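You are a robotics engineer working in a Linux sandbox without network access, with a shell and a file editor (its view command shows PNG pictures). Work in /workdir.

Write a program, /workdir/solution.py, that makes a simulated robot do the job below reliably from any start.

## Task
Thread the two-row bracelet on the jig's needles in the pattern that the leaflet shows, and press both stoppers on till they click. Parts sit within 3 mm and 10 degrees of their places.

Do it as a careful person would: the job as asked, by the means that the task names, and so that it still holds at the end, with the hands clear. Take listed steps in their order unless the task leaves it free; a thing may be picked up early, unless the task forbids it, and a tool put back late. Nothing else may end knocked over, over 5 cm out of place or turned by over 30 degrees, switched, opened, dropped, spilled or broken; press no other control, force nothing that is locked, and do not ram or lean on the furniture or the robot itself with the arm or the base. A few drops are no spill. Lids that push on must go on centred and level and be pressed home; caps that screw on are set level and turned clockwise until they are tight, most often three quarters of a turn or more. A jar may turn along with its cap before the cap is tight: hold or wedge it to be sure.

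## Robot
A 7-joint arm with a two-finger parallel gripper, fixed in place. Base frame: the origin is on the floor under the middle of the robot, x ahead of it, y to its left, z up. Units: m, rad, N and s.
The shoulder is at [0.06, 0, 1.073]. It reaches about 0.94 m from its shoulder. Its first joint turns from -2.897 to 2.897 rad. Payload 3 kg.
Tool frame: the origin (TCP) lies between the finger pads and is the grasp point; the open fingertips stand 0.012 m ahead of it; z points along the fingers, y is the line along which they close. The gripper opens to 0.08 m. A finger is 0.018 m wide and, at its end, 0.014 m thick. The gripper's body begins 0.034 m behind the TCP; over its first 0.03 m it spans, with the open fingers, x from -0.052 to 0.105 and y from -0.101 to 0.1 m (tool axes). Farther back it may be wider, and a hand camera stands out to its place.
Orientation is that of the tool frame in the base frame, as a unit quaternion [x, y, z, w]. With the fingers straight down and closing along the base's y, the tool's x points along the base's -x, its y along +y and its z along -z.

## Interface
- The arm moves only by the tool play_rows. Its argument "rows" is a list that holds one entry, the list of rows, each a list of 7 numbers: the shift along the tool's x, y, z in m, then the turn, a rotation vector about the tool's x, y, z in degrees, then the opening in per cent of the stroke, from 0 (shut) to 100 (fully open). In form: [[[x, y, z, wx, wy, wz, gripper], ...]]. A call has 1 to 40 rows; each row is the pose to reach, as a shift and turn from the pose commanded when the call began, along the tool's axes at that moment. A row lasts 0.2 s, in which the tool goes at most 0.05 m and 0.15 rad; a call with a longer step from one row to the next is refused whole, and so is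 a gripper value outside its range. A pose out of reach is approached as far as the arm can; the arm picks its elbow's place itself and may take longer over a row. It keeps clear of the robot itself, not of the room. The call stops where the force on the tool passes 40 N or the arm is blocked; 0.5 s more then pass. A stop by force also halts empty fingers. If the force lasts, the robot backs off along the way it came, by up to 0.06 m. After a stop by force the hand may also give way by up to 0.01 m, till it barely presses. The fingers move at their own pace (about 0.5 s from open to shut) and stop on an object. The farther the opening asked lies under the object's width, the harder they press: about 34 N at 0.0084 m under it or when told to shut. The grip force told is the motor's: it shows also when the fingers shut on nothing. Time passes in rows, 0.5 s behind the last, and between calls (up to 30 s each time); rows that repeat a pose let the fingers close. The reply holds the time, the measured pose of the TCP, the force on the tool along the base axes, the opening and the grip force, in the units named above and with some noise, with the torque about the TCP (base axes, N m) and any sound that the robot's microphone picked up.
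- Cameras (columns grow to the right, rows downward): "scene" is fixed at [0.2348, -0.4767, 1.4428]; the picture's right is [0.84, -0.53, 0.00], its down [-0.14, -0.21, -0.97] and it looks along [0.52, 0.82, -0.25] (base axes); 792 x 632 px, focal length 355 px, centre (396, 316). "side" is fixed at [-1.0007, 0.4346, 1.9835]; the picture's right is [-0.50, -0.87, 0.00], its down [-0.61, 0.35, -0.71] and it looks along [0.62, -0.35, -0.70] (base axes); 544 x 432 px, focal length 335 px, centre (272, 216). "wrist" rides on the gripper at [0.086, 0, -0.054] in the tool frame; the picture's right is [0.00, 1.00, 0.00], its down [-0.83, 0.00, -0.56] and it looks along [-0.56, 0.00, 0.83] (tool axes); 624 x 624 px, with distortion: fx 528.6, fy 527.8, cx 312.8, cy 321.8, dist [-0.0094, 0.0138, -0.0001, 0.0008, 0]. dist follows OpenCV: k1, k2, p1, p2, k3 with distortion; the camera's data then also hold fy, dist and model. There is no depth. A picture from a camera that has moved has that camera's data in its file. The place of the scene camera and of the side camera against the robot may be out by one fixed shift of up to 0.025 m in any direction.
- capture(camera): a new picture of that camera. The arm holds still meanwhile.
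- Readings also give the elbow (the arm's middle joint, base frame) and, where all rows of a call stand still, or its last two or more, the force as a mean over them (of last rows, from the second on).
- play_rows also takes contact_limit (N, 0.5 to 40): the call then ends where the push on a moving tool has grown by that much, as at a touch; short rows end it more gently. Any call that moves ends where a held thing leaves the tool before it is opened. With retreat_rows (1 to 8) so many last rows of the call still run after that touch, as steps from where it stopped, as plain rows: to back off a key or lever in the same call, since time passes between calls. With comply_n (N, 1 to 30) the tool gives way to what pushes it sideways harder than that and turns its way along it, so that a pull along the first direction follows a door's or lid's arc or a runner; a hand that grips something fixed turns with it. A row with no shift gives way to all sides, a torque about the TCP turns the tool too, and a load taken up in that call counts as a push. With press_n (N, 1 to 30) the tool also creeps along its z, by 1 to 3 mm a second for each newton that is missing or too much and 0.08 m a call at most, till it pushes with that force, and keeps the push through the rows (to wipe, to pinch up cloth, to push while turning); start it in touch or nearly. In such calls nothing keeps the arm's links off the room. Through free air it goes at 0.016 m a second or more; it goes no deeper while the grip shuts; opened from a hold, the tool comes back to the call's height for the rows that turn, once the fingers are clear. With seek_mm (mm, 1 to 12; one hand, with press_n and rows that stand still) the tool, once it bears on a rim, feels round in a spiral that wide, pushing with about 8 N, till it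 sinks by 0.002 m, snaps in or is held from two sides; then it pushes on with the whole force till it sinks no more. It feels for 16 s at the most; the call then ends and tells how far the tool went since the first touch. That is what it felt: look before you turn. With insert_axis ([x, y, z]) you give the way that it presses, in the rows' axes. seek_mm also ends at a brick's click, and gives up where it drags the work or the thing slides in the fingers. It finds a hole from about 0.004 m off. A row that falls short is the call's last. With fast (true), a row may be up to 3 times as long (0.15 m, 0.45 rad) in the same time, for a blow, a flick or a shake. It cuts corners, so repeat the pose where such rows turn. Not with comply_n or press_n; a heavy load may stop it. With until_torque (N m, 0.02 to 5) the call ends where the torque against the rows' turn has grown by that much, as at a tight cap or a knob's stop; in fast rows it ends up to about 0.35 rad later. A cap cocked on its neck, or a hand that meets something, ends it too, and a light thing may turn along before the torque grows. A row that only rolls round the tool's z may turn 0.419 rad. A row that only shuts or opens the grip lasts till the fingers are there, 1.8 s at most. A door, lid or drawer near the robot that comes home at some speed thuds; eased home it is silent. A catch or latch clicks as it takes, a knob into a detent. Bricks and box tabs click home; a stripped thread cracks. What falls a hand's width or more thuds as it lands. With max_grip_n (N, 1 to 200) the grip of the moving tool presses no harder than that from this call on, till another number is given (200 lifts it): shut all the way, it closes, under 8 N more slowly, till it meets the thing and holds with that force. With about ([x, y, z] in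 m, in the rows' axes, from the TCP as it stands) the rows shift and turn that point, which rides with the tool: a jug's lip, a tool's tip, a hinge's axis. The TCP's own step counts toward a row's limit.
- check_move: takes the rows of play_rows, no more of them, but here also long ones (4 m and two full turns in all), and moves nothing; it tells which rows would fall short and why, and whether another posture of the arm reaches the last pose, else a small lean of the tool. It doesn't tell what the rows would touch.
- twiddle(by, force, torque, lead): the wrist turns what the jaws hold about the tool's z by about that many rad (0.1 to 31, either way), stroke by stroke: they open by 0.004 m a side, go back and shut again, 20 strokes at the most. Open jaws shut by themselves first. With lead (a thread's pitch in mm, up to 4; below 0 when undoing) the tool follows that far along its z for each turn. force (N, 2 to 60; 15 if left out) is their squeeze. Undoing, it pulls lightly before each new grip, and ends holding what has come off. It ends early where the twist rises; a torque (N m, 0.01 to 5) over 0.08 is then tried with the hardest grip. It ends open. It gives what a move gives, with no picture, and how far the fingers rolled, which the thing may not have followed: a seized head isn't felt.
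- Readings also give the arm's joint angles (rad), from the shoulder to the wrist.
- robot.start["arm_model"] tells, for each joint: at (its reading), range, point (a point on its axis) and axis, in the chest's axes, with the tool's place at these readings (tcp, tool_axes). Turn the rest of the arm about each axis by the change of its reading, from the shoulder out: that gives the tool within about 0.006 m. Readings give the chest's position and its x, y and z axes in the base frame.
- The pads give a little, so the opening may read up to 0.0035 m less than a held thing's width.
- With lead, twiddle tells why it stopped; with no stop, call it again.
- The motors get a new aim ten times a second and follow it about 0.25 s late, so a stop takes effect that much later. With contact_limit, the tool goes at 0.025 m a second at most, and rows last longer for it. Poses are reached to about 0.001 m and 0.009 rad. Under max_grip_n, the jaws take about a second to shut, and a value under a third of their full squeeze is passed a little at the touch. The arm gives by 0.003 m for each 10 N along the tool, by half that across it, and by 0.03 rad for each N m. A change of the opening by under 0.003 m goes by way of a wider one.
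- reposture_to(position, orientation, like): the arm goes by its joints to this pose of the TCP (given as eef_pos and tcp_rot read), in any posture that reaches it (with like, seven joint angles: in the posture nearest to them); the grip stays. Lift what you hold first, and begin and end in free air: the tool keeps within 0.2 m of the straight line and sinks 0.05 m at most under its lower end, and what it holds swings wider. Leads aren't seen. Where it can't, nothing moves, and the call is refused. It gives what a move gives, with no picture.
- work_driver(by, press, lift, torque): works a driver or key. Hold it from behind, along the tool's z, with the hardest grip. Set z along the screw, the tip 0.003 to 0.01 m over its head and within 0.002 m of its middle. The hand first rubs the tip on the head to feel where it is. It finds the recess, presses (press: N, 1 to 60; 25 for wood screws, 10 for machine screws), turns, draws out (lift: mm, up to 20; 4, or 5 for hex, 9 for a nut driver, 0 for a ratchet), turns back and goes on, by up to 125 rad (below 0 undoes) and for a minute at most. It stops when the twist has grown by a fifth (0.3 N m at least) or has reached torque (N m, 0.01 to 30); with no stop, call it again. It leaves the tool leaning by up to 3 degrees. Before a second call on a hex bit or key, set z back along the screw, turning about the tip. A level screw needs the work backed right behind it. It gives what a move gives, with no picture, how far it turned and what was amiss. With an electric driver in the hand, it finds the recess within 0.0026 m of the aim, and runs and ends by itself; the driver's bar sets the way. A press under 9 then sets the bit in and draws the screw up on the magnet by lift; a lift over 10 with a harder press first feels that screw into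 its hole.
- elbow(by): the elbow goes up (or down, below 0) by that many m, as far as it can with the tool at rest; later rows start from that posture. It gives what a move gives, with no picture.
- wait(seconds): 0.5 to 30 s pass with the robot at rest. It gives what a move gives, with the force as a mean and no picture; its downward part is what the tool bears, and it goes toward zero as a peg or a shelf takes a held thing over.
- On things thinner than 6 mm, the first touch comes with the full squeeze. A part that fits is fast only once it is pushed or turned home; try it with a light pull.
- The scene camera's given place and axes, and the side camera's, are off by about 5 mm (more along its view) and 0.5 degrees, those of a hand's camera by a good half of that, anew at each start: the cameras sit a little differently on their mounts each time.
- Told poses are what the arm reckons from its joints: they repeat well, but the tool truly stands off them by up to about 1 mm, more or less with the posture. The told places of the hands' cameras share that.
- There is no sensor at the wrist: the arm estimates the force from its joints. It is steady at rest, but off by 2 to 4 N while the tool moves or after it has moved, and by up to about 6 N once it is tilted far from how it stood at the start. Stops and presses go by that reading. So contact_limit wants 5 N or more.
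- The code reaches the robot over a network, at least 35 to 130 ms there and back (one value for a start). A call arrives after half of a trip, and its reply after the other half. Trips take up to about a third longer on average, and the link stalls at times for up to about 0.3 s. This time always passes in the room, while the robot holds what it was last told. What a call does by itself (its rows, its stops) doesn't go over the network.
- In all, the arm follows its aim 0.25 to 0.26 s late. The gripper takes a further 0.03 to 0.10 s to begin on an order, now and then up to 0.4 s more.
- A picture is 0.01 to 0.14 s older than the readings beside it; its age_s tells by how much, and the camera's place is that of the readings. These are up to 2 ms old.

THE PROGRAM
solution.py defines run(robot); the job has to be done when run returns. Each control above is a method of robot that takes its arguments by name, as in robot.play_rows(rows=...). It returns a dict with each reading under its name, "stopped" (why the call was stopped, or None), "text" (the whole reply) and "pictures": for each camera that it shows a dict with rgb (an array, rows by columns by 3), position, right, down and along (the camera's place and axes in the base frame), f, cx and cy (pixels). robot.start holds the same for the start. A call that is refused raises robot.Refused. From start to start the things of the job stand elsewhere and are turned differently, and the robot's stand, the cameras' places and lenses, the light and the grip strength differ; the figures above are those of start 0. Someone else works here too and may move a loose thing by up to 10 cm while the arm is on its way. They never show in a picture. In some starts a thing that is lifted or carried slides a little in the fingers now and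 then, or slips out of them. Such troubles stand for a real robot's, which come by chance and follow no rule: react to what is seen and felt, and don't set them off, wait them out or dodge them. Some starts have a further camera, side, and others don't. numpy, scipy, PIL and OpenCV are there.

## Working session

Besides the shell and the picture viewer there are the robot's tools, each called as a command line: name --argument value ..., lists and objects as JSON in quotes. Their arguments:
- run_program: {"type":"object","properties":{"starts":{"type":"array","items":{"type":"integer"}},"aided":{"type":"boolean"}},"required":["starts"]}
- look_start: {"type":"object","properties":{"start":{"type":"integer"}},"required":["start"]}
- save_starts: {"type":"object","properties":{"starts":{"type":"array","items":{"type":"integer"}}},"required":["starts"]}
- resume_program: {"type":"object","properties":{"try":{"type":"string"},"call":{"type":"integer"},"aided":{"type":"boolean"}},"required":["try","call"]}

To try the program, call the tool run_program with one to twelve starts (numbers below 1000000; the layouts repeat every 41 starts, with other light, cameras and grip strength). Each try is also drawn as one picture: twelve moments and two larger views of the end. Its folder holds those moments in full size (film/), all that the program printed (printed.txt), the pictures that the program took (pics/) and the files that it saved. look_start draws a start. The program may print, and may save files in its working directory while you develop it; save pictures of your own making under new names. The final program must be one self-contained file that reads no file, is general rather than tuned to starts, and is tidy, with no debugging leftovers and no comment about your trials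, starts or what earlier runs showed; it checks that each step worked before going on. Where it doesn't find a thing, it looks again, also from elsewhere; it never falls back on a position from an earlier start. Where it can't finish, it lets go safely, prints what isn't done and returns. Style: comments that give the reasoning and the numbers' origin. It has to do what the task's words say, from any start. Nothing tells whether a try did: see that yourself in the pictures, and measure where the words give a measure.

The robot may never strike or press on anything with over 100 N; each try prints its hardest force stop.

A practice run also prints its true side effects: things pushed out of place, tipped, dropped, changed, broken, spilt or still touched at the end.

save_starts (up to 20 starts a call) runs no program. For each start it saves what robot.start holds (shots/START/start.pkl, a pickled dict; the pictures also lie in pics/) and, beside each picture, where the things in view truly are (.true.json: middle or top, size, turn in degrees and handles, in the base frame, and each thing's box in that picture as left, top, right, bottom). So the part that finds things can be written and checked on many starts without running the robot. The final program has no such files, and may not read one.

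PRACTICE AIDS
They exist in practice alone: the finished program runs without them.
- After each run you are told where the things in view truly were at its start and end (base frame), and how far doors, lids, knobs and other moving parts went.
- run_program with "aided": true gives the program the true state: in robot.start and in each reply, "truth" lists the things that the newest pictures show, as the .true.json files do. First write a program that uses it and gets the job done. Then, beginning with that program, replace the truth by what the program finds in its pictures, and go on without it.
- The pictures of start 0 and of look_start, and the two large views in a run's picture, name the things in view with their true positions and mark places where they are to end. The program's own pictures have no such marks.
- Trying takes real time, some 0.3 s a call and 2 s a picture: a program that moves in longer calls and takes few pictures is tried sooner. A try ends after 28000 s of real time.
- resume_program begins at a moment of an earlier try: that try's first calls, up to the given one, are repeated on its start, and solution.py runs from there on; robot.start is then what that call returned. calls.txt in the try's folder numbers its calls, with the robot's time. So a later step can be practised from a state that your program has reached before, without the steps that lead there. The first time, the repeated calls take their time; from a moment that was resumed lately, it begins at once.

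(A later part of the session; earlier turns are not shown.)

```bash
cd /workdir; sed -n 420,820p solution.py
```

```text
    part.bore = along[OUTLINE:].mean() if len(along) > OUTLINE else 0.0
    return part


def tip_pixels(view, jig):
    """The pixel of each needle's tip; NaN where it does not show."""
    spread = [1.2 * MM, 1.2 * MM, 0, 0, 0, 0]  # across the view
    tips = [settle(view, Part("tip", jig @ pose(tip)), spread, view.frame[:3, :3], doubt=DOUBT) for tip in TIPS]
    return [view.project(tip.at) if tip.support > 0.35 else [np.nan, np.nan] for tip in tips]


def shade(view, part, white):
    """The gaps from all known colours to the part's, which is taken between its middle (the hole) and its edge."""
    rim = view.project(apply(part.frame, part.outline(view)[0][:OUTLINE]))
    middle = rim.mean(0)
    inner = np.stack([middle + (rim - middle) * share for share in (0.5, 0.62, 0.74)])
    colours = view.sample(inner)[view.free(inner) > 0]
    return colour_gaps(np.median(colours, 0) if len(colours) else np.ones(3), white, COLOURS)


def candidates(view, jig):
    """Places where the table shows a ring or a rectangle of a part's size: (is a bar, x, y, yaw, score) in the jig
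    frame. The table is flattened at 1 mm a pixel, at about the height of the parts' widest outline."""
    middle = apply(inverse(jig), view.on_level([312, 280], jig[2, 3]))
    xs, ys = np.arange(-0.215, 0.26, MM), middle[1] + np.arange(-0.26, 0.26, MM)
    flat, _ = view.flatten(jig @ pose([0, 0, 9 * MM]), xs, ys)
    field = cv2.GaussianBlur(edge_field(flat, 1.0, 0.04)[..., :2], (0, 0), 1.0)

    def response(points, normals):
        total = 0
        for channel, weights in enumerate((np.cos(2 * normals), np.sin(2 * normals))):
            kernel = np.zeros((49, 49), np.float32)
            np.add.at(kernel, tuple(np.round(points[:, ::-1] + 24).astype(int).T), weights / len(points))
            total = total + cv2.filter2D(field[..., channel], -1, kernel)
        return total

    # Stopper, bead and bar, each a little over its size, as a slanting view adds some of the side.
    angles = np.arange(60) * np.pi / 30
    rounds = [response(radius * np.c_[np.cos(angles), np.sin(angles)], angles) for radius in (7.5, 9.5)]
    flanks = [[u, v] for u in range(-18, 19) for v in (-7, 7)]
    ends = [[u, v] for u in (-20, 20) for v in np.arange(-5, 5.1, 0.5)]
    facing = np.r_[np.full(len(flanks), np.pi / 2), np.zeros(len(ends))]
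    slants = np.arange(0, 180, 10)
    bars = [response(np.array(flanks + ends) @ turn("z", a)[:2, :2].T, facing + np.radians(a)) for a in slants]
    found = []
    for maps, is_bar in ((np.array(rounds), False), (np.array(bars), True)):
        top = maps.max(0)
        for row, column in zip(*np.nonzero((top == ndimage.maximum_filter(top, 13)) & (top > 0.45))):
            yaw = 90 - slants[maps[:, row, column].argmax()] if is_bar else 0
            found.append((is_bar, xs[row], ys[column], yaw, top[row, column]))
    return found


# ---------------------------------------------------------------------------------------------------------------------
# The hand, the arm and what stands in their way

def boxes(*spans):
    """Middles and half sizes of boxes, each given as its x, y and z spans in mm."""
    spans = np.array(spans, float).reshape(-1, 3, 2) * MM
    return spans.mean(2), (spans[..., 1] - spans[..., 0]) / 2


# The hand in the tool frame, from the robot's description and pictures of it: palm (two boxes), its bulge, the camera
# and its bracket, and the wrist behind (two boxes).
BODY = boxes([-24, 24, -102, 102, -64, -34], [-33, 33, -104, 104, -105, -64], [-53, -30, -30, 30, -100, -45],
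             [62, 96, -20, 20, -80, -43], [30, 106, -20, 20, -100, -58], [-46, 46, -95, 95, -160, -100],
             [-50, 50, -50, 50, -270, -160])
# From the arm model: the wrist's centre lies this far behind the TCP and this far to the side of the tool's axis.
WRIST_BACK, WRIST_ASIDE = 0.207, 0.088
UPPER_ARM, STRETCHED, FOLDED = 0.327, 0.716, 0.21  # the last two: from the shoulder to the wrist's centre
# The jig is screwed to a corner table. In its frame the walls meet at x = WALL, at 45 degrees each, the table ends at
# x = FRONT, and the leaflet leans back behind the jig.
WALL, FRONT = 0.615, -0.198
LEAFLET, LEAFLET_HALF = pose([0.183, 0, 0], turn("y", -60)), 0.215
TRAY, TRAY_FLOOR = np.array([180, 260]) * MM, 4 * MM
TRAVEL = 0.215  # the TCP's height at which the fingers and a held part clear the needle tips by over 20 mm
CARRY = 0.048  # and at which they clear the tray rims and the loose parts


def fingers(jaw, sweep=0.0):
    """Tips and roots of the fingers at this opening, with the room that each takes while closing by `sweep`."""
    half = jaw / 2 / MM
    return boxes(*[[-x, x, *sorted((side * (half - sweep / MM), side * (half + thick))), back, front]
                   for side in (-1, 1) for x, thick, back, front in ((9, 14, -10, 12), (11, 27, -36, -10))])


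def box_gap(solid, points):
    """Each point's distance from the nearest box; negative inside."""
    over = abs(points[..., None, :] - solid[0]) - solid[1]
    return (np.linalg.norm(np.maximum(over, 0), axis=-1) + np.minimum(over.max(-1), 0)).min(-1)


def box_corners(solid):
    return np.array([middle + corners(2 * half) for middle, half in zip(*solid)])


def into(frames, points):
    return (points - frames[:, None, :3, 3]) @ frames[:, :3, :3]


def out_of(frames, points):
    return points @ frames[:, :3, :3].transpose(0, 2, 1) + frames[:, None, :3, 3]


def rectangle(size, height, spacing):
    """Points round a level rectangle."""
    a, b = size[:2] / 2
    ends = np.array([[a, b], [-a, b], [-a, -b], [a, -b], [a, b]])
    points = np.concatenate([np.linspace(p, q, int(np.linalg.norm(q - p) / spacing) + 2)
                             for p, q in zip(ends, ends[1:])])
    return np.c_[points, np.full(len(points), height)]


def wrist(frames):
    """For tool poses, with the elbow up: the wrist's centre, the direction from it to the tool's axis, and by how many
    rad that direction may be out, as the arm may put its elbow 0.2 m to either side."""
    along = frames[:, :3, 2]
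    joint = frames[:, :3, 3] - WRIST_BACK * along
    line = joint - SHOULDER
    span = np.linalg.norm(line, axis=1, keepdims=True)
    share = 0.42  # by the links' lengths, the elbow stands over about this share of the way to the wrist
    elbow = SHOULDER + share * line + np.sqrt(np.maximum(UPPER_ARM ** 2 - (share * span) ** 2, 0)) * UP
    aside = joint - elbow
    aside -= (aside * along).sum(1, keepdims=True) * along
    sway = 0.2 / np.maximum(np.linalg.norm(aside, axis=1, keepdims=True), 0.1)
    # With forearm and tool nearly in line the direction is undefined, and the arm keeps it pointing outward.
    flat = line * [1, 1, 0]
    aside += 0.3 * flat * ((aside * flat).sum(1, keepdims=True) < 0.03 * span)
    aside -= (aside * along).sum(1, keepdims=True) * along
    aside /= np.linalg.norm(aside, axis=1, keepdims=True)
    return joint - WRIST_ASIDE * aside, aside, sway


def reach_margin(frames):
    """How far tool poses are from a stretched arm, a folded arm and the last joint's end (166 degrees either way, of
    which 160 are used; a degree counts as a millimetre)."""
    centre, aside, _ = wrist(frames)
    span = np.linalg.norm(centre - SHOULDER, axis=1)
    roll = np.degrees(np.arctan2((aside * frames[:, :3, 1]).sum(1), -(aside * frames[:, :3, 0]).sum(1)))
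    return np.minimum.reduce([STRETCHED - span, span - FOLDED, (160 - abs(wrap(roll + 45))) * MM])


class Room:
    """What is known of the table. `white` is the mat's colour, `stack` the height of what has been threaded, and
    `toppled` holds the kinds of part that have fallen or been set down, and so may lie any way up."""

    def __init__(self, jig, white=None):
        self.jig, self.white, self.trays, self.parts = jig, white, [], []
        self.stack, self.toppled = STACK_FOOT, set()

    @property
    def table(self):
        return self.jig[2, 3]

    @property
    def yaw(self):
        return heading(self.jig[:3, 0])

    def local(self, points):
        return apply(inverse(self.jig), points)

    def off_jig(self, frame):
        """The level distance from the needles."""
        return np.linalg.norm(self.local(frame[:3, 3])[:2])

    def floor(self, point):
        """The height of what a part at this place rests on."""
        if (abs(self.local(point)[:2]) < PLATE[:2] / 2).all():
            return self.table + PLATE[2]
        inside = any((abs(apply(inverse(tray), point)[:2]) < TRAY / 2).all() for tray in self.trays)
        return self.table + TRAY_FLOOR * inside

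    def wall_gap(self, points):
        """The distance from the walls and the leaflet."""
        local = self.local(points)
        sheet = np.maximum(apply(inverse(LEAFLET), local)[..., 2], abs(local[..., 1]) - LEAFLET_HALF)
        return np.minimum((WALL - local[..., 0] - abs(local[..., 1])) / np.sqrt(2), sheet)

    def hand_wall_gap(self, frames):
        """The same for the hand. The palm's rim is added, as the leaflet's edge could pass between its corners."""
        points = np.r_[box_corners(BODY).reshape(-1, 3), rectangle(np.array([66, 208]) * MM, -0.05, 0.03)]
        return self.wall_gap(out_of(frames, points)).min(1)

    def obstacles(self, without=None):
        """All that stands on the table, as middles and radii of balls."""
        spacing = 4 * MM
        heights = np.arange(STACK_FOOT, NEEDLE_TIP + spacing, spacing)
        needles = np.array([[0, y, z] for y in (-PITCH / 2, PITCH / 2) for z in heights])
        threaded = needles[:, 2] < self.stack + BEAD_SIZE[2]  # one bead of the next pair may be on already
        bar_ends = np.array([[x * MM, y * MM, z] for x in (-4, 4) for y in (-17, 17)
                             for z in heights[heights < self.stack]]).reshape(-1, 3)
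        groups = [(apply(self.jig, needles), np.where(threaded, 9 * MM, 2 * MM)), (apply(self.jig, bar_ends), 3.5 * MM)]
        groups += [(apply(self.jig, rectangle(size - spacing, height, spacing)), spacing / 2) for size, height in
                   ((BLOCK, STACK_FOOT - spacing / 2), (PLATE, PLATE[2] - spacing / 2), (PLATE, PLATE[2] / 2))]
        groups += [(apply(tray, rectangle(TRAY, 5.5 * MM, spacing)), 3.5 * MM) for tray in self.trays]
        for part in self.parts:
            if part is not without and part.kind in BARS:
                groups += [(apply(part.frame, rectangle(part.size, z, spacing)), 0.0)
                           for z in part.size[2] * np.array([-0.5, 0, 0.5])]
            elif part is not without:
                groups.append((part.at[None], 9 * MM if part.kind != "stopper" else 8.5 * MM))
        return (np.concatenate([points for points, _ in groups]),
                np.concatenate([np.broadcast_to(radii, len(points)) for points, radii in groups]))

    def body_gap(self, frames, without=None, turning=False):
        """The least gap between the hand (without its fingers) and anything else, for each tool pose."""
        points, radii = self.obstacles(without)
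        lowest = out_of(frames, box_corners(BODY).reshape(-1, 3))[..., 2].min(1) - self.table
        near = points[:, 2] + radii > self.table + lowest.min() - 0.02
        near &= np.linalg.norm(points[:, None, :2] - frames[:, :2, 3], axis=-1).min(1) < 0.25
        gap = np.minimum(self.hand_wall_gap(frames), lowest)
        if near.any():
            gap = np.minimum(gap, (box_gap(BODY, into(frames, points[near])) - radii[near]).min(1))
        # The wrist's housing, a drum 0.11 m thick that stands out 0.13 m to the left and 0.06 m to the right, can come
        # down as far as the needle tips. It swings about the tool's axis as the arm shifts its elbow, and may swing
        # all the way while the hand is `turning`.
        centre, aside, sway = wrist(frames)
        sway = np.maximum(sway, 2.0 * turning)
        tips = apply(self.jig, TIPS + 4 * MM * UP)[:, None]  # with room for a stopper
        for swing in np.linspace(-sway, sway, 9):
            swung = np.cos(swing) * aside + np.sin(swing) * np.cross(frames[:, :3, 2], aside)
            offsets, axis = tips - centre - WRIST_ASIDE * (aside - swung), np.cross(swung, frames[:, :3, 2])
            over = np.array([abs((offsets * axis).sum(-1) - 0.035) - 0.095,
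                             np.linalg.norm(np.cross(offsets, axis), axis=-1) - 0.055])
            gap = np.minimum(gap, np.linalg.norm(np.maximum(over, 0), axis=0).min(0))
        return gap


def find_trays(views, jig, white):
    """The trays' poses, from their blue felt. Each spot of the table is voted on, mostly by the steepest view."""
    xs, ys = np.arange(-0.19, 0.18, MM), np.arange(-0.56, 0.56, MM)
    votes, looks = np.zeros((2, len(xs), len(ys)))
    grid = apply(jig, np.stack([*np.meshgrid(xs, ys, indexing="ij"), np.full(votes.shape, 6 * MM)], -1))
    for view in views:
        pixels, rays = view.project(grid), grid - view.frame[:3, 3]
        weight = view.free(pixels) * (rays[..., 2] / np.linalg.norm(rays, axis=-1)) ** 40
        shares = (view.sample(pixels) + 4) / (white + 4)
        votes += weight * (shares[..., 2] > 1.083 * shares[..., 0])  # bluer than the mat
        looks += weight
    felt = (votes > looks / 2) & (WALL - 0.03 - xs[:, None] - abs(ys) > 0)  # the grey walls would pass too
    labels, count = ndimage.label(ndimage.binary_opening(felt, np.ones((9, 9))))
    trays = []
    for index in range(1, count + 1):
        patch = (labels == index).astype(np.uint8)
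        if 0.6 < patch.sum() * MM ** 2 / TRAY.prod() < 1.2:
            (column, row), _, angle = cv2.minAreaRect(cv2.findNonZero(patch))
            trays.append(jig @ pose([xs[0] + row * MM, ys[0] + column * MM, 0], turn("z", -wrap(angle, 90))))
    return trays


# ---------------------------------------------------------------------------------------------------------------------
# The leaflet: a grid of numbered panels, six to a row. The first shows the bare jig, the next thirteen one step each.

PANEL = np.array([66.9, 86.8]) * MM  # width and height
GRID_TOP = 0.278  # up the leaflet from its foot
# Colours of the drawn parts against the paper.
PRINTED = {"end": (0.5, 0.5, 0.5), "spacer": (0.53, 0.42, 0.22), "stopper": (0.18, 0.18, 0.18), "paper": (1, 1, 1),
           "teal": (0.16, 0.38, 0.38), "cream": (0.68, 0.63, 0.52), "orange": (0.64, 0.29, 0.17)}


def read_leaflet(view, jig):
    """The steps as (left needle, right needle) pairs, from the bottom up; None if the reading makes no sense."""
    step, top, left = 0.5 * MM, GRID_TOP + 0.04, 0.25
    flat, _ = view.flatten(jig @ LEAFLET, np.arange(top, -0.02, -step), np.arange(left, -left, -step))
    # The grid's thin dark lines give its exact place and scale; its top line is sought within 20 mm.
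    ink = cv2.morphologyEx(np.log(flat.mean(-1) + 4), cv2.MORPH_BLACKHAT, np.ones((9, 9)))
    down, across = np.median(ink, 1), np.median(ink, 0)
    grids = [left / step + shift + scale * PANEL[0] / step * np.arange(-3, 4)
             for shift in range(-45, 46) for scale in np.arange(0.96, 1.04, 0.004)]
    columns = max(grids, key=lambda lines: np.interp(lines, np.arange(len(across)), across).sum())
    rows = 40 + down[40:120].argmax() + np.arange(3) * np.diff(columns).mean() * PANEL[1] / PANEL[0]

    def colour(panel, below, aside):
        """The colour so many mm below the middle of a panel's top line and to its right."""
        spot = (columns[panel % 6:][:2].mean() + aside * MM / step, rows[panel // 6] + below * MM / step)
        return np.median(cv2.getRectSubPix(flat, (11, 11), spot), (0, 1))

    # Each panel draws its new parts at the same two spots over the needles; its right margin is bare paper.
    drawn = np.array([[colour(panel, 40, -7.2), colour(panel, 41.5, 6.8)] for panel in range(1, 14)])
    papers = np.array([[colour(panel, 35, 26)] for panel in range(1, 14)])
    for _ in range(3):  # over-exposed paper hides the light's cast, so each reading's bulk corrects the next one
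        steps = [tuple(nearest(colour_gaps(rgb, paper, PRINTED)) for rgb in pair)
                 for pair, [paper] in zip(drawn, papers)]
        papers *= np.median(drawn / papers / [[PRINTED[kind] for kind in step] for step in steps], (0, 1))
    # A sound reading has bars on both needles and fills the needles just up to the stoppers.
    paired = all((a == b or (a in BEADS and b in BEADS)) and a != "paper" for a, b in steps)
    height = sum(SIZE.get(kind, BEAD_SIZE)[2] for kind, _ in steps[:-1])
    fits = steps[-1] == ("stopper", "stopper") and abs(STACK_FOOT + height - STACK_TOP) < 4 * MM
    return steps if paired and fits else None


# ---------------------------------------------------------------------------------------------------------------------
# Finding the loose parts

def fit_resting(view, room, kind, frame, tilt=0.0):
    """Fits a part that rests on the table, which gives the depth that one picture lacks.
    `tilt` (rad) lets it lean, as on a tray's rim; its height is then set once more for the lean found."""
    part = Part(kind, frame.copy())
    lying = abs(frame[2, 2]) < 0.7
    turns = [tilt, tilt, 0.08] if kind in BARS else [0, tilt, 0.15] if lying else [tilt, tilt, 0]
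    for _ in range(2 if tilt else 1):
        part.at[:] = view.on_level(view.project(part.at), room.floor(part.at) + part.height / 2)
        axes = turn("z", heading(part.frame[:3, 2]))
        settle(view, part, [1.5 * MM, 1.5 * MM, 0, *turns], axes, 200, DOUBT * (tilt > 0))
    part.distance = np.linalg.norm(part.at - view.frame[:3, 3])
    return part


def fit_toppled(view, room, kind, level, last):
    """The best of all ways in which a fallen part may lie. A hole counts for a pose if it shows where expected, and
    against it if not. Lying flat is likelier than leaning, and the pose last seen wins a near tie."""
    if kind in BARS:
        turns = [turn("x", roll) for roll in (0, 45, 90, 135)]
    else:
        turns = [np.eye(3)] + [turn("z", way) @ turn("y", 90) for way in range(0, 180, 30)]
        turns += [rotation @ turn("x", 180) for rotation in turns if kind == "stopper"]
    guesses = [(level @ pose(rotation=rotation), tilt, -0.5 * tilt) for rotation in turns for tilt in (0, 0.15)]
    fits = [(fit_resting(view, room, kind, frame, tilt), bonus) for frame, tilt, bonus in guesses + [(last, 0, 0.04)]]
    return max(fits, key=lambda fit: fit[0].support + 0.3 * (fit[0].bore - 0.4) * (fit[0].bore != 0) + fit[1])[0]


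def fit_part(view, room, kind, frame, leeway):
    """The part of this kind near `frame`, if outline, holes and colour (within `leeway`) all bear it out."""
    level = pose(frame[:3, 3], turn("z", heading(frame[:3, 0])))
    part = fit_resting(view, room, kind, level)
    if kind in room.toppled and not (part.bore > 0.7 and part.support > 0.6):
        part = fit_toppled(view, room, kind, level, frame)
    if part.upright:
        # The dark hole is the surer sign: a cream bead's outline fades on the pale mat.
        sound = part.support > 0.42 if kind == "stopper" else part.support > 0.25 and part.bore > 0.55
    else:  # no hole may show, so the outline has to be clearer; and its side is lit otherwise than its top
        sound, leeway = part.support > 0.6, max(leeway, 0.4)
    gaps = shade(view, part, room.white)
    alike = BARS if kind in BARS else BEADS if kind in BEADS else [kind]
    return part if sound and gaps[kind] < leeway and nearest(gaps, alike) == kind else None


def in_sight(view, part):
    """The share of the part's outline that nothing known covers."""
    return view.free(view.project(apply(part.frame, part.outline(view)[0]))).mean()


def steepness(view, part):
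    ray = view.frame[:3, 3] - part.at
    return ray[2] / np.linalg.norm(ray)


def hides(view, part, point):
    hull = cv2.convexHull(view.project(apply(part.frame, part.hull)).astype(np.float32))
    return cv2.pointPolygonTest(hull, view.project(point), True) > -2


def update_parts(view, room, target=None):
    """Brings the map up to date with a view. Anything may have been moved, so every known part in plain sight (and
    `target` in any case) has to be found again or is struck off. Views flatter than 45 degrees are not relied on."""
    def add(part):
        if all(np.linalg.norm(part.at - other.at) > 10 * MM for other in room.parts):  # nearer, it is the same part
            room.parts.append(part)

    top = room.stack + BEAD_SIZE[2]  # what is threaded must not be taken for loose parts
    stack = corners(np.array([18 * MM, 39 * MM, top - STACK_FOOT])) + UP * (top + STACK_FOOT) / 2
    view.cover(apply(room.jig, stack), 3)
    kept = []
    for old in room.parts:
        if old is target or (steepness(view, old) > 0.75 and in_sight(view, old) > 0.95):
            new = fit_part(view, room, old.kind, old.frame, 0.7)  # a known part may stand in the hand's shadow
            if new is None:
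                continue
            if new.distance < old.distance or old is target or np.linalg.norm(new.at - old.at) > 4 * MM:
                old.frame, old.distance, old.support, old.bore = new.frame, new.distance, new.support, new.bore
        kept.append(old)
    room.parts = []
    for part in sorted(kept, key=lambda part: -part.support):
        add(part)
    # Bars go first, since a bar's end also answers to the ring of a bead.
    for is_bar, x, y, yaw, _ in sorted(candidates(view, room.jig), key=lambda found: (not found[0], -found[4])):
        spot = apply(room.jig, [x, y, 9 * MM])
        probe = Part("end" if is_bar else "cream", pose(spot, room.jig[:3, :3] @ turn("z", yaw)))
        if steepness(view, probe) < 0.7 or in_sight(view, probe) < 0.9 or room.wall_gap(spot) < 5 * MM or x < FRONT:
            continue
        kind = nearest(shade(view, probe, room.white))
        if kind == "plate" or (kind in BARS) != is_bar or any(hides(view, part, spot) for part in room.parts):
            continue
        part = fit_part(view, room, kind, probe.frame, 0.25)
        if part is not None:
            add(part)


# ---------------------------------------------------------------------------------------------------------------------
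# Planning. Every choice has a cost: 0 is ideal, and 1 about as bad as leaning the hand by 12 degrees.

AWKWARD = 7  # rather than risk a grasp that costs more, the part is dragged to a better place
PITCH_RANGE = (-25, 42)  # beyond this lean the camera on one side, or the palm on the other, meets the table
THREAD_DEPTH = 25 * MM  # how far a part is led down its needle; the palm, 34 mm behind the TCP, stays clear of the tip


class Plan:
    """A tool pose for a part: to grip it across `width` from the opening `jaw`, or to drag it by `shift`."""

    def __init__(self, part, frame, cost, jaw=0.0, width=0.0, shift=None):
        self.part, self.frame, self.cost, self.jaw, self.width, self.shift = part, frame, cost, jaw, width, shift
```

```bash
cd /workdir; sed -n 820,1200p solution.py
```

```text
        self.part, self.frame, self.cost, self.jaw, self.width, self.shift = part, frame, cost, jaw, width, shift


def shortfall(value, wanted):
    """0 where the value is as large as wanted, growing to 1 as it shrinks to nothing."""
    return np.maximum(0, 1 - value / wanted) ** 2


def reach_from_above(frames):
    """The reach margin over the whole way down from the travelling height."""
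    return np.minimum.reduce([reach_margin(np.array([raised(f, h) for f in frames])) for h in (0, 0.1, TRAVEL)])


def standing_pitch(kind, in_hand):
    """The hand's lean that stands a held part upright, counted about the middle of PITCH_RANGE."""
    axis = in_hand[:, 2]
    return wrap(np.degrees(np.arctan2(axis[0], -axis[2])) - 8, 360 if kind == "stopper" else 180) + 8


def closing_ways(part):
    """The ways to close on a part: (yaw, width, skew, pitch, cost). Skew is how far the pads are from lying flat on
    it; closing turns the part by that much."""
    along, axis = heading(part.frame[:3, 0]), heading(part.frame[:3, 2])
    if abs(part.frame[2, 2]) < 0.5:
        skews = (0,) if part.kind in BARS else (0, -20, 20)
        ways = [(axis + half + skew, part.size[0], skew) for half in (0, 180) for skew in skews]
        ways += [(axis + quarter + skew, part.size[2], skew) for quarter in (90, 270) for skew in (0, -15, 15)]
    elif part.kind in BARS:
        ways = [(along + half + skew, part.size[1], skew) for half in (0, 180) for skew in range(-30, 31, 10)]
        ways += [(along + quarter + skew, part.size[0], skew) for quarter in (90, 270) for skew in (0, -6, 6)]
    else:
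        ways = [(yaw, part.size[0], 0) for yaw in range(0, 360, 5)]

    def cost(yaw, width, skew, pitch):
        if part.upright:  # a bar held by its ends is less surely square to the fingers
            return abs(pitch) / 12 + abs(skew) / 12 + 1.5 * (width > 30 * MM)
        # A fallen part is righted by leaning the hand the other way before it is set down. It drops on its face from
        # within 25 degrees, and a stopper upside down takes two such turns. Other grips can only move it.
        in_hand = hand(yaw, pitch).T @ part.frame[:3, :3]
        wanted = standing_pitch(part.kind, in_hand)
        reached = np.clip(wanted, *PITCH_RANGE)
        rights = abs(in_hand[1, 2]) < 0.5 and (abs(wanted - reached) < 25 or abs(reached - pitch) > 60)
        return abs(pitch) / 40 + abs(skew) / 12 + 4 * (not rights)

    pitches = (0, -8, 8, -16, 16, -24, 24, 28, 32, 40) if part.upright else (0, -12, 16, 30, *PITCH_RANGE)
    return [(*way, pitch, cost(*way, pitch)) for way in ways for pitch in pitches]


def place_fingers(room, part, rotation, width, skew, points, radii):
    """The best grasp with the hand turned this way, among obstacles near the part. The fingers may sit off the
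    part's middle, stop higher or open less, each at a price. Its cost is infinite if they fit nowhere."""
    # The tips stay off the floor by twice the arm's error. On a stopper they stay higher: when it is pressed home
    # they must not land on the end bar first.
    clear = (4.5 if part.kind == "stopper" and part.upright else 2.1) * MM
    across = part.kind in BARS and width < 30 * MM  # there the fingers have the bar's length to choose from
    sides = TIP_HALF if across else part.size[1] / 2
    span = width / np.cos(np.radians(skew)) + 2 * sides * abs(np.tan(np.radians(skew)))
    aside, lift = (a.ravel() * MM for a in np.meshgrid(np.arange(-6, 6.1, 1.5) * (1.5 if across else 1), (0, 2, 4)))
    # How far ahead of the TCP the part's middle lies when the tips' lowest edge is at that height.
    down, drop = -rotation[2], part.at[2] - room.floor(part.at) - clear - lift
    ahead = (TIP_HALF * abs(down[0]) + TIP_AHEAD * down[2] - drop - aside * down[0]) / down[2]
    tools = np.array([pose(part.at - rotation @ [x, 0, z], rotation) for x, z in zip(aside, ahead)])
    overlap = TIP_AHEAD - ahead + part.height / 2
    hold = 6 * shortfall(overlap / part.height, 0.8) + 0.6 * (aside / ((9 if across else 4) * MM)) ** 2
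    hold += lift / (2 * MM)
    # A rounded part is squeezed out unless the pads reach past its widest place.
    hold[overlap < max(3.5 * MM, 0.6 * part.height * (part.kind in BEADS or not part.upright))] = np.inf
    local, best = into(tools, points), Plan(part, None, np.inf)
    for slack, price in ((6 * MM, 0), (4 * MM, 0.5), (2.5 * MM, 1.5)):
        jaw = span + 2 * slack
        gap = (box_gap(fingers(jaw, slack), local) - radii).min(1, initial=1)
        costs = np.where(gap > 0.5 * MM, hold + price + 5 * shortfall(gap, 5 * MM), np.inf)
        if costs.min() < best.cost:
            best = Plan(part, tools[costs.argmin()], costs.min(), jaw, width)
    return best


def plan_grasp(room, part, like=None):
    """The cheapest grasp, or None. With `like`, the hand keeps that plan's rotation to within 0.15 rad, so that the
    picture taken over the part still holds for it."""
    points, radii = room.obstacles(part)
    near = np.linalg.norm(points - part.at, axis=1) < 0.075
    ways = closing_ways(part)
    if like is not None:
        ways = [way for way in ways
                if Rotation.from_matrix(like.frame[:3, :3].T @ hand(way[0], way[3])).magnitude() < 0.15]
    if not ways:
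        return None
    rotations = [hand(yaw, pitch) for yaw, _, _, pitch, _ in ways]
    frames = np.array([pose(part.at - 6 * MM * rotation[:, 2], rotation) for rotation in rotations])
    body, reach = room.body_gap(frames, part), reach_from_above(frames)
    # The yaw used at the needles is slightly preferred: the less the hand turns, the less its errors change.
    costs = np.array([cost + abs(wrap(yaw - room.yaw - 90)) / 200 for yaw, *_, cost in ways])
    costs += 8 * shortfall(body, (25 if part.upright else 12) * MM) + 4 * shortfall(reach, 25 * MM)
    costs[(body < 6 * MM) | (reach < 2 * MM)] = np.inf
    best = Plan(part, None, np.inf)
    for index in np.argsort(costs):
        if costs[index] >= best.cost:
            break
        plan = place_fingers(room, part, rotations[index], *ways[index][1:3], points[near], radii[near])
        plan.cost += costs[index]
        best = min(best, plan, key=lambda plan: plan.cost)
    return best if np.isfinite(best.cost) else None


def drag_goals(room, part):
    """Straight shifts that bump into nothing and stay on the same floor, as (cost with the grasp after it, shift)."""
    points, radii = room.obstacles(part)
    in_the_way = points[:, 2] + radii > room.floor(part.at) + MM
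    points, radii = points[in_the_way], radii[in_the_way]
    start, shape = part.frame, (np.zeros((1, 3)), part.size[None] / 2)
    goals = []
    for angle in range(0, 360, 30):
        way = room.jig[:3, :3] @ turn("z", angle)[:, 0]
        for length in np.array([15, 30, 55, 90]) * MM:
            path = np.array([shifted(start, way * step) for step in np.arange(0, length + MM, 5 * MM)])
            if part.kind in BARS:
                gaps = (box_gap(shape, into(path, points)) - radii).min(1)
            else:
                gaps = (np.linalg.norm(into(path, points), axis=-1) - radii).min(1) - part.size[0] / 2
            end = path[-1, :3, 3]
            if gaps.min() < min(gaps[0] - MM, 3 * MM) or room.floor(end + 3 * MM * way) != room.floor(start[:3, 3]):
                break
            if room.local(end)[0] < FRONT + 0.03 or room.wall_gap(end) < 0.03:
                break
            part.frame = path[-1]
            grasp = plan_grasp(room, part)
            part.frame = start
            # A place with no grasp is still a step toward one. The shortest drags often leave too little room.
            cost = (grasp.cost if grasp else 20) + max(length, 30 * MM) / 0.04 + 1.5 * (length < 30 * MM)
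            goals.append((cost + 3 * shortfall(gaps[1:].min(), 8 * MM), way * length))
    return sorted(goals, key=lambda goal: goal[0])


def plan_drag(room, part):
    """Drags a part that cannot be gripped where it lies, with a fingertip on its top: the rubber holds better on the
    part than the part on the table. An open hand gets one finger in where the shut hand's palm would not fit."""
    points, radii = room.obstacles(part)
    top = part.at + UP * part.height / 2
    tips = [(0, roll) for roll in (0, -12, 12, -24, 24)] + [(STROKE, roll) for roll in (-8, 8)]
    ways = np.array([(yaw, pitch, *tip) for yaw in range(0, 360, 15) for pitch in (0, -12, 12, -24, 24, 36, 45)
                     for tip in tips])
    yaws, pitches, jaws, rolls = ways.T
    rotations = [hand(yaw, pitch) @ turn("x", roll) for yaw, pitch, roll in zip(yaws, pitches, rolls)]
    # The tip's lowest corner or edge goes on the middle of the part.
    frames = np.array([pose(top + r @ (np.sign(r[2].round(3)) * [TIP_HALF, jaw / 2 + 11 * MM, TIP_AHEAD]), r)
                       for r, jaw in zip(rotations, jaws)])
    for price, shift in drag_goals(room, part)[:8]:
        costs = abs(pitches) / 24 + abs(rolls) / 12 + 1.5 * jaws / STROKE
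        for share in (0, 0.5, 1):
            for jaw in (0, STROKE):
                alive = np.flatnonzero(np.isfinite(costs) & (jaws == jaw))
                if not len(alive):
                    continue
                moved = np.array([shifted(frame, share * shift) for frame in frames[alive]])
                near = np.linalg.norm(points - top - share * shift, axis=1) < 0.06 + jaw
                gap = (box_gap(fingers(jaw), into(moved, points[near])) - radii[near]).min(1, initial=1)
                body, reach = room.body_gap(moved, part), reach_from_above(moved)
                costs[alive] += 3 * shortfall(body, 20 * MM) + shortfall(reach, 25 * MM) + 2 * shortfall(gap, 4 * MM)
                costs[alive[(body < 5 * MM) | (reach < 2 * MM) | (gap < 0)]] = np.inf
        if np.isfinite(costs.min()):
            return Plan(part, frames[costs.argmin()], price + costs.min(), jaws[costs.argmin()], shift=shift)
    return None


def plan_rest(room, held):
    """Where to set a held part down: in the open, in easy reach and as near to upright as the hand can lean."""
    points, radii = room.obstacles()
    grid = np.array([[x, y, 0] for x in np.arange(-0.12, 0.11, 0.02) for y in np.arange(-0.36, 0.37, 0.02)])
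    spots = apply(room.jig, grid)
    space = (np.linalg.norm(spots[:, None, :2] - points[:, :2], axis=-1) - radii).min(1)
    space[(abs(grid[:, :2]) < PLATE[:2] / 2).all(1)] = 0
    pitch, yaws = np.clip(standing_pitch(held.kind, held.frame[:3, :3]), *PITCH_RANGE), np.arange(0, 360, 15)
    rotations = np.array([hand(yaw, pitch) for yaw in yaws])
    lowest = (apply(held.frame, held.hull) @ rotations[0].T)[:, 2].min()
    plans = []
    for index in np.argsort(-space)[:40]:
        spot = np.r_[spots[index, :2], room.floor(spots[index]) - lowest]
        frames = np.array([pose(spot - (r @ held.at) * [1, 1, 0], r) for r in rotations])
        costs = (8 * shortfall(room.body_gap(frames), 15 * MM) + 8 * shortfall(reach_from_above(frames), 40 * MM)
                 + 8 * shortfall(space[index], 70 * MM) + abs(wrap(yaws - room.yaw - 60)) / 200)
        plans.append(Plan(held, frames[costs.argmin()], costs.min()))
    return min(plans, key=lambda plan: plan.cost)


def low_way(room, start, goals):
    """Waypoints at the carrying height to the first goal that can be reached so, or none. Parts are carried low
    because one that slips from high up bounces and rolls far."""
    def low(frame):
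        return raised(frame, room.table + CARRY - frame[2, 3])

    for goal in goals:
        path = np.array([low(start)] + between(low(start), low(goal), 0.02))
        # Fingers and part need 55 mm from the stack's middle. A hand that begins in a tight place may leave it.
        distances = [room.off_jig(frame) for frame in path]
        if min(distances) < min(0.055, distances[0]) or reach_margin(path).min() < 2 * MM:
            continue
        gaps = room.body_gap(path, turning=True)
        if gaps.min() > min(15 * MM, gaps[0] - MM) and gaps[-1] > 15 * MM and reach_from_above(path[-1:])[0] > 10 * MM:
            return [raised(start, (path[0, 2, 3] - start[2, 3]) / 2), path[0], path[-1]]
    return []


def plan_carry(room, start, hover):
    """A low way to a spot close beside the jig, from where the part is lifted to the needle tips."""
    here = room.local(start[:3, 3])[:2]
    spots = [np.array([x, side * y]) for x in (0, -0.04, 0.04) for y in np.arange(0.07, 0.19, 0.02) for side in (-1, 1)]
    spots = sorted((spot for spot in spots if np.linalg.norm(spot) < np.linalg.norm(here) + 0.02),
                   key=lambda spot: np.linalg.norm(spot) + 0.4 * np.linalg.norm(spot - here))
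    goals = (pose(apply(room.jig, [*spot, 0]), frame[:3, :3]) for frame in (hover, start) for spot in spots)
    return low_way(room, start, goals)


def threading_pose(room, held, y):
    """The tool pose that stands the held part, hole upright, on the tip of the needle at `y` (a bar on both).
    Round parts are held across the row, since the other needle's bead leaves no room for a finger between them."""
    axis = held.frame[:3, 2]
    axis = -axis if axis[2] > 0 and held.kind != "stopper" else axis
    along = held.frame[:3, 0] if held.kind in BARS else np.cross([0, 1, 0], axis) / np.hypot(axis[0], axis[2])
    in_hand = np.c_[along, np.cross(axis, along), axis]
    centre = apply(room.jig, [0, y, NEEDLE_TIP + held.size[2] / 2])
    rotations = [room.jig[:3, :3] @ turn("z", quarter) @ in_hand.T for quarter in (90, -90)]
    frames = [pose(centre - rotation @ held.at, rotation) for rotation in rotations]
    deep = np.array([raised(frame, -min(THREAD_DEPTH, NEEDLE_TIP - room.stack)) for frame in frames])
    turning = abs(wrap(np.array([split_yaw(frame)[0] for frame in frames]) - room.yaw - 60))
    costs = turning / 100 + 8 * shortfall(room.body_gap(deep), 10 * MM) + 4 * shortfall(reach_margin(deep), 25 * MM)
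    return frames[costs.argmin()]


# ---------------------------------------------------------------------------------------------------------------------
# Moving

PLAIN = [0.0, -0.4, 0.0, 2.2, 0.0, 1.45, 0.0]  # joint angles: facing front, elbow up, untwisted, fingers down


class Arm:
    """The robot in terms of poses in the base frame. Rows count from the pose last commanded, so that pose is kept
    in `aim`. `jaw` is the opening that the next rows ask for, and `clicks` counts the snaps heard."""

    def __init__(self, robot):
        self.robot, self.reply = robot, robot.start
        self.fix, self.mounts, self.mount = np.eye(4), [], None
        self.aim, self.jaw, self.clicks = self.measured(), STROKE, 0

    @property
    def opening(self):
        return self.reply["opening"]

    @property
    def joints(self):
        return self.reply["joint angles"]

    def measured(self):
        return pose(self.reply["eef_pos"], Rotation.from_quat(self.reply["tcp_rot"]).as_matrix())

    def look(self, margin=10):
        """A wrist view, with the fingers and `margin` pixels round them masked, and the tool's pose as `view.tool`.
        That pose is reckoned back from the camera's, which is told more finely than the tool's."""
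        self.reply = self.robot.wait(seconds=0.5)  # a picture is up to 0.14 s older than its pose, so be at rest
        got = self.robot.capture(camera="wrist")
        view = View(got["pictures"]["wrist"], self.fix)
        if len(self.mounts) < 20:
            self.mounts.append(inverse(self.measured()) @ view.told)
            mounts = np.array(self.mounts)
            self.mount = pose(mounts[:, :3, 3].mean(0), Rotation.from_matrix(mounts[:, :3, :3]).mean().as_matrix())
        self.aim = view.tool = view.told @ inverse(self.mount)
        for solid in box_corners(fingers(self.opening)):
            view.cover(apply(view.tool, solid), margin)
        return view

    def play(self, poses, **options):
        """One call with a row for each pose; tells whether it ran to its end."""
        rows = []
        for target in poses:
            step = inverse(self.aim) @ target
            spin = Rotation.from_matrix(step[:3, :3]).as_rotvec(degrees=True)
            rows.append([*map(float, step[:3, 3]), *map(float, spin), float(100 * self.jaw / STROKE)])
        self.reply = self.robot.play_rows(rows=[rows], **options)
        self.clicks += "snap" in str(self.reply.get("heard"))
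        done = not self.reply["stopped"] and "out of reach" not in self.reply["text"]
        self.aim = poses[-1] if done else self.measured()
        return done

    def grip(self, jaw):
        self.jaw = min(jaw, STROKE)
        self.play([self.aim])
        return self.opening

    def move(self, *targets, stride=0.04, **options):
        """Goes through the targets in straight lines; tells whether it arrived. Where a row falls short, the elbow
        is raised, which gives the joints room again, and the rest of the way is tried twice more."""
        path, retries = [], 2
        for target in targets:
            path += between(path[-1] if path else self.aim, target, stride)
        while path:
            # A call takes 40 rows, and their rotation vectors have to stay under half a turn.
            turns = Rotation.from_matrix([self.aim[:3, :3].T @ p[:3, :3] for p in path[:40]]).magnitude()
            count = int(np.argmax(turns > 2.9)) if (turns > 2.9).any() else len(turns)
            if self.play(path[:count], **options):
                path = path[count:]
                lagging = np.linalg.norm(self.measured()[:3, 3] - self.aim[:3, 3]) > 2 * MM
                if lagging and not options and not self.play([self.aim] * 3):
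                    return False
            elif self.reply["stopped"] or not retries:
                return False
            else:
                retries -= 1
                self.raise_elbow()
                reached = np.argmin([np.linalg.norm((p - self.aim) * [0.1, 0.1, 0.1, 1]) for p in path[:count]])
                path = between(self.aim, path[reached], stride) + path[reached + 1:]
        return True

    def raise_elbow(self):
        self.reply = self.robot.elbow(by=0.2)
        self.aim = self.measured()

    def reposture(self, target, joints):
        """Goes to a pose in free air by the joints; tells whether the robot has found a way. If not, nothing moves."""
        try:
            self.reply = self.robot.reposture_to(position=target[:3, 3].tolist(), like=list(map(float, joints)),
                                                 orientation=Rotation.from_matrix(target[:3, :3]).as_quat().tolist())
        except self.robot.Refused:
            return False
        self.aim = self.measured()
        return True

    def untwist(self, target):
        return self.reposture(target, [np.radians(heading(target[:3, 3] - SHOULDER)), *PLAIN[1:]])

    def tool_at(self, joints):
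        """The tool's pose at these joint angles, by the robot's arm model."""
        model = self.robot.start["arm_model"]
        frame = pose(model["tcp"], np.transpose(model["tool_axes"]))
        for point, axis, angle in [*zip(model["point"], model["axis"], np.subtract(joints, model["at"]))][::-1]:
            spin = Rotation.from_rotvec(np.multiply(axis, angle)).as_matrix()
            frame = pose(point - spin @ point, spin) @ frame
        return shifted(frame, self.robot.start["chest position"])

    def unhook(self):
        """Brings the forearm from behind the robot's camera mast to the front: the elbow is stretched till the arm
        points up, the arm turns, and the elbow bends again. Short steps keep the tool near its straight lines; one
        that would end in the mast is refused, and the next goes round it."""
        for goal in ([*self.joints[:3], 0.6, *self.joints[4:]], [*PLAIN[:3], 0.6, *PLAIN[4:]], PLAIN):
            for joints in np.linspace(self.joints, goal, 5)[1:]:
                self.reposture(self.tool_at(joints), joints)


# ---------------------------------------------------------------------------------------------------------------------
# The job

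LOOK_HEIGHT = 100 * MM  # from this far over a grasp, the camera sees the part and its neighbours past the fingers
TOUCH, BUMP = 6, 8  # contact limits in N; the force reading is off by up to 4 N while the tool moves
PRESS = 28  # N; a stopper clicks under 20 N, and the robot's own stop is at 40 N


class Unfinished(Exception):
    """The job cannot go on; the message tells why."""


class Job:
    """`held` is the part in the fingers, with its pose in the tool frame. `panel` is the leaflet's step."""

    def __init__(self, robot):
        self.arm, self.room, self.held = Arm(robot), None, None
        self.panel, self.surveys, self.undone = 2, 0, []

    # Getting about

    def over_jig(self, yaw, height=TRAVEL):
        return pose(apply(self.room.jig, UP * height), hand(self.room.yaw + yaw))

    def sight(self, point, rotation, distance, row=-0.1):
        """The tool pose that shows a point of the jig frame from this distance, `row` focal lengths below the
        picture's middle. The fingers cover the picture's lower part."""
        mount = self.arm.mount
        ray = rotation @ mount[:3, :3] @ [0, row, 1] / np.hypot(row, 1)
        return pose(apply(self.room.jig, point) - distance * ray - rotation @ mount[:3, 3], rotation)

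    def rest(self):
        """A pose over the jig with the 0.2 m of free air all round that a change of posture may need."""
        azimuth = heading(self.room.jig[:3, 3] - SHOULDER)
```

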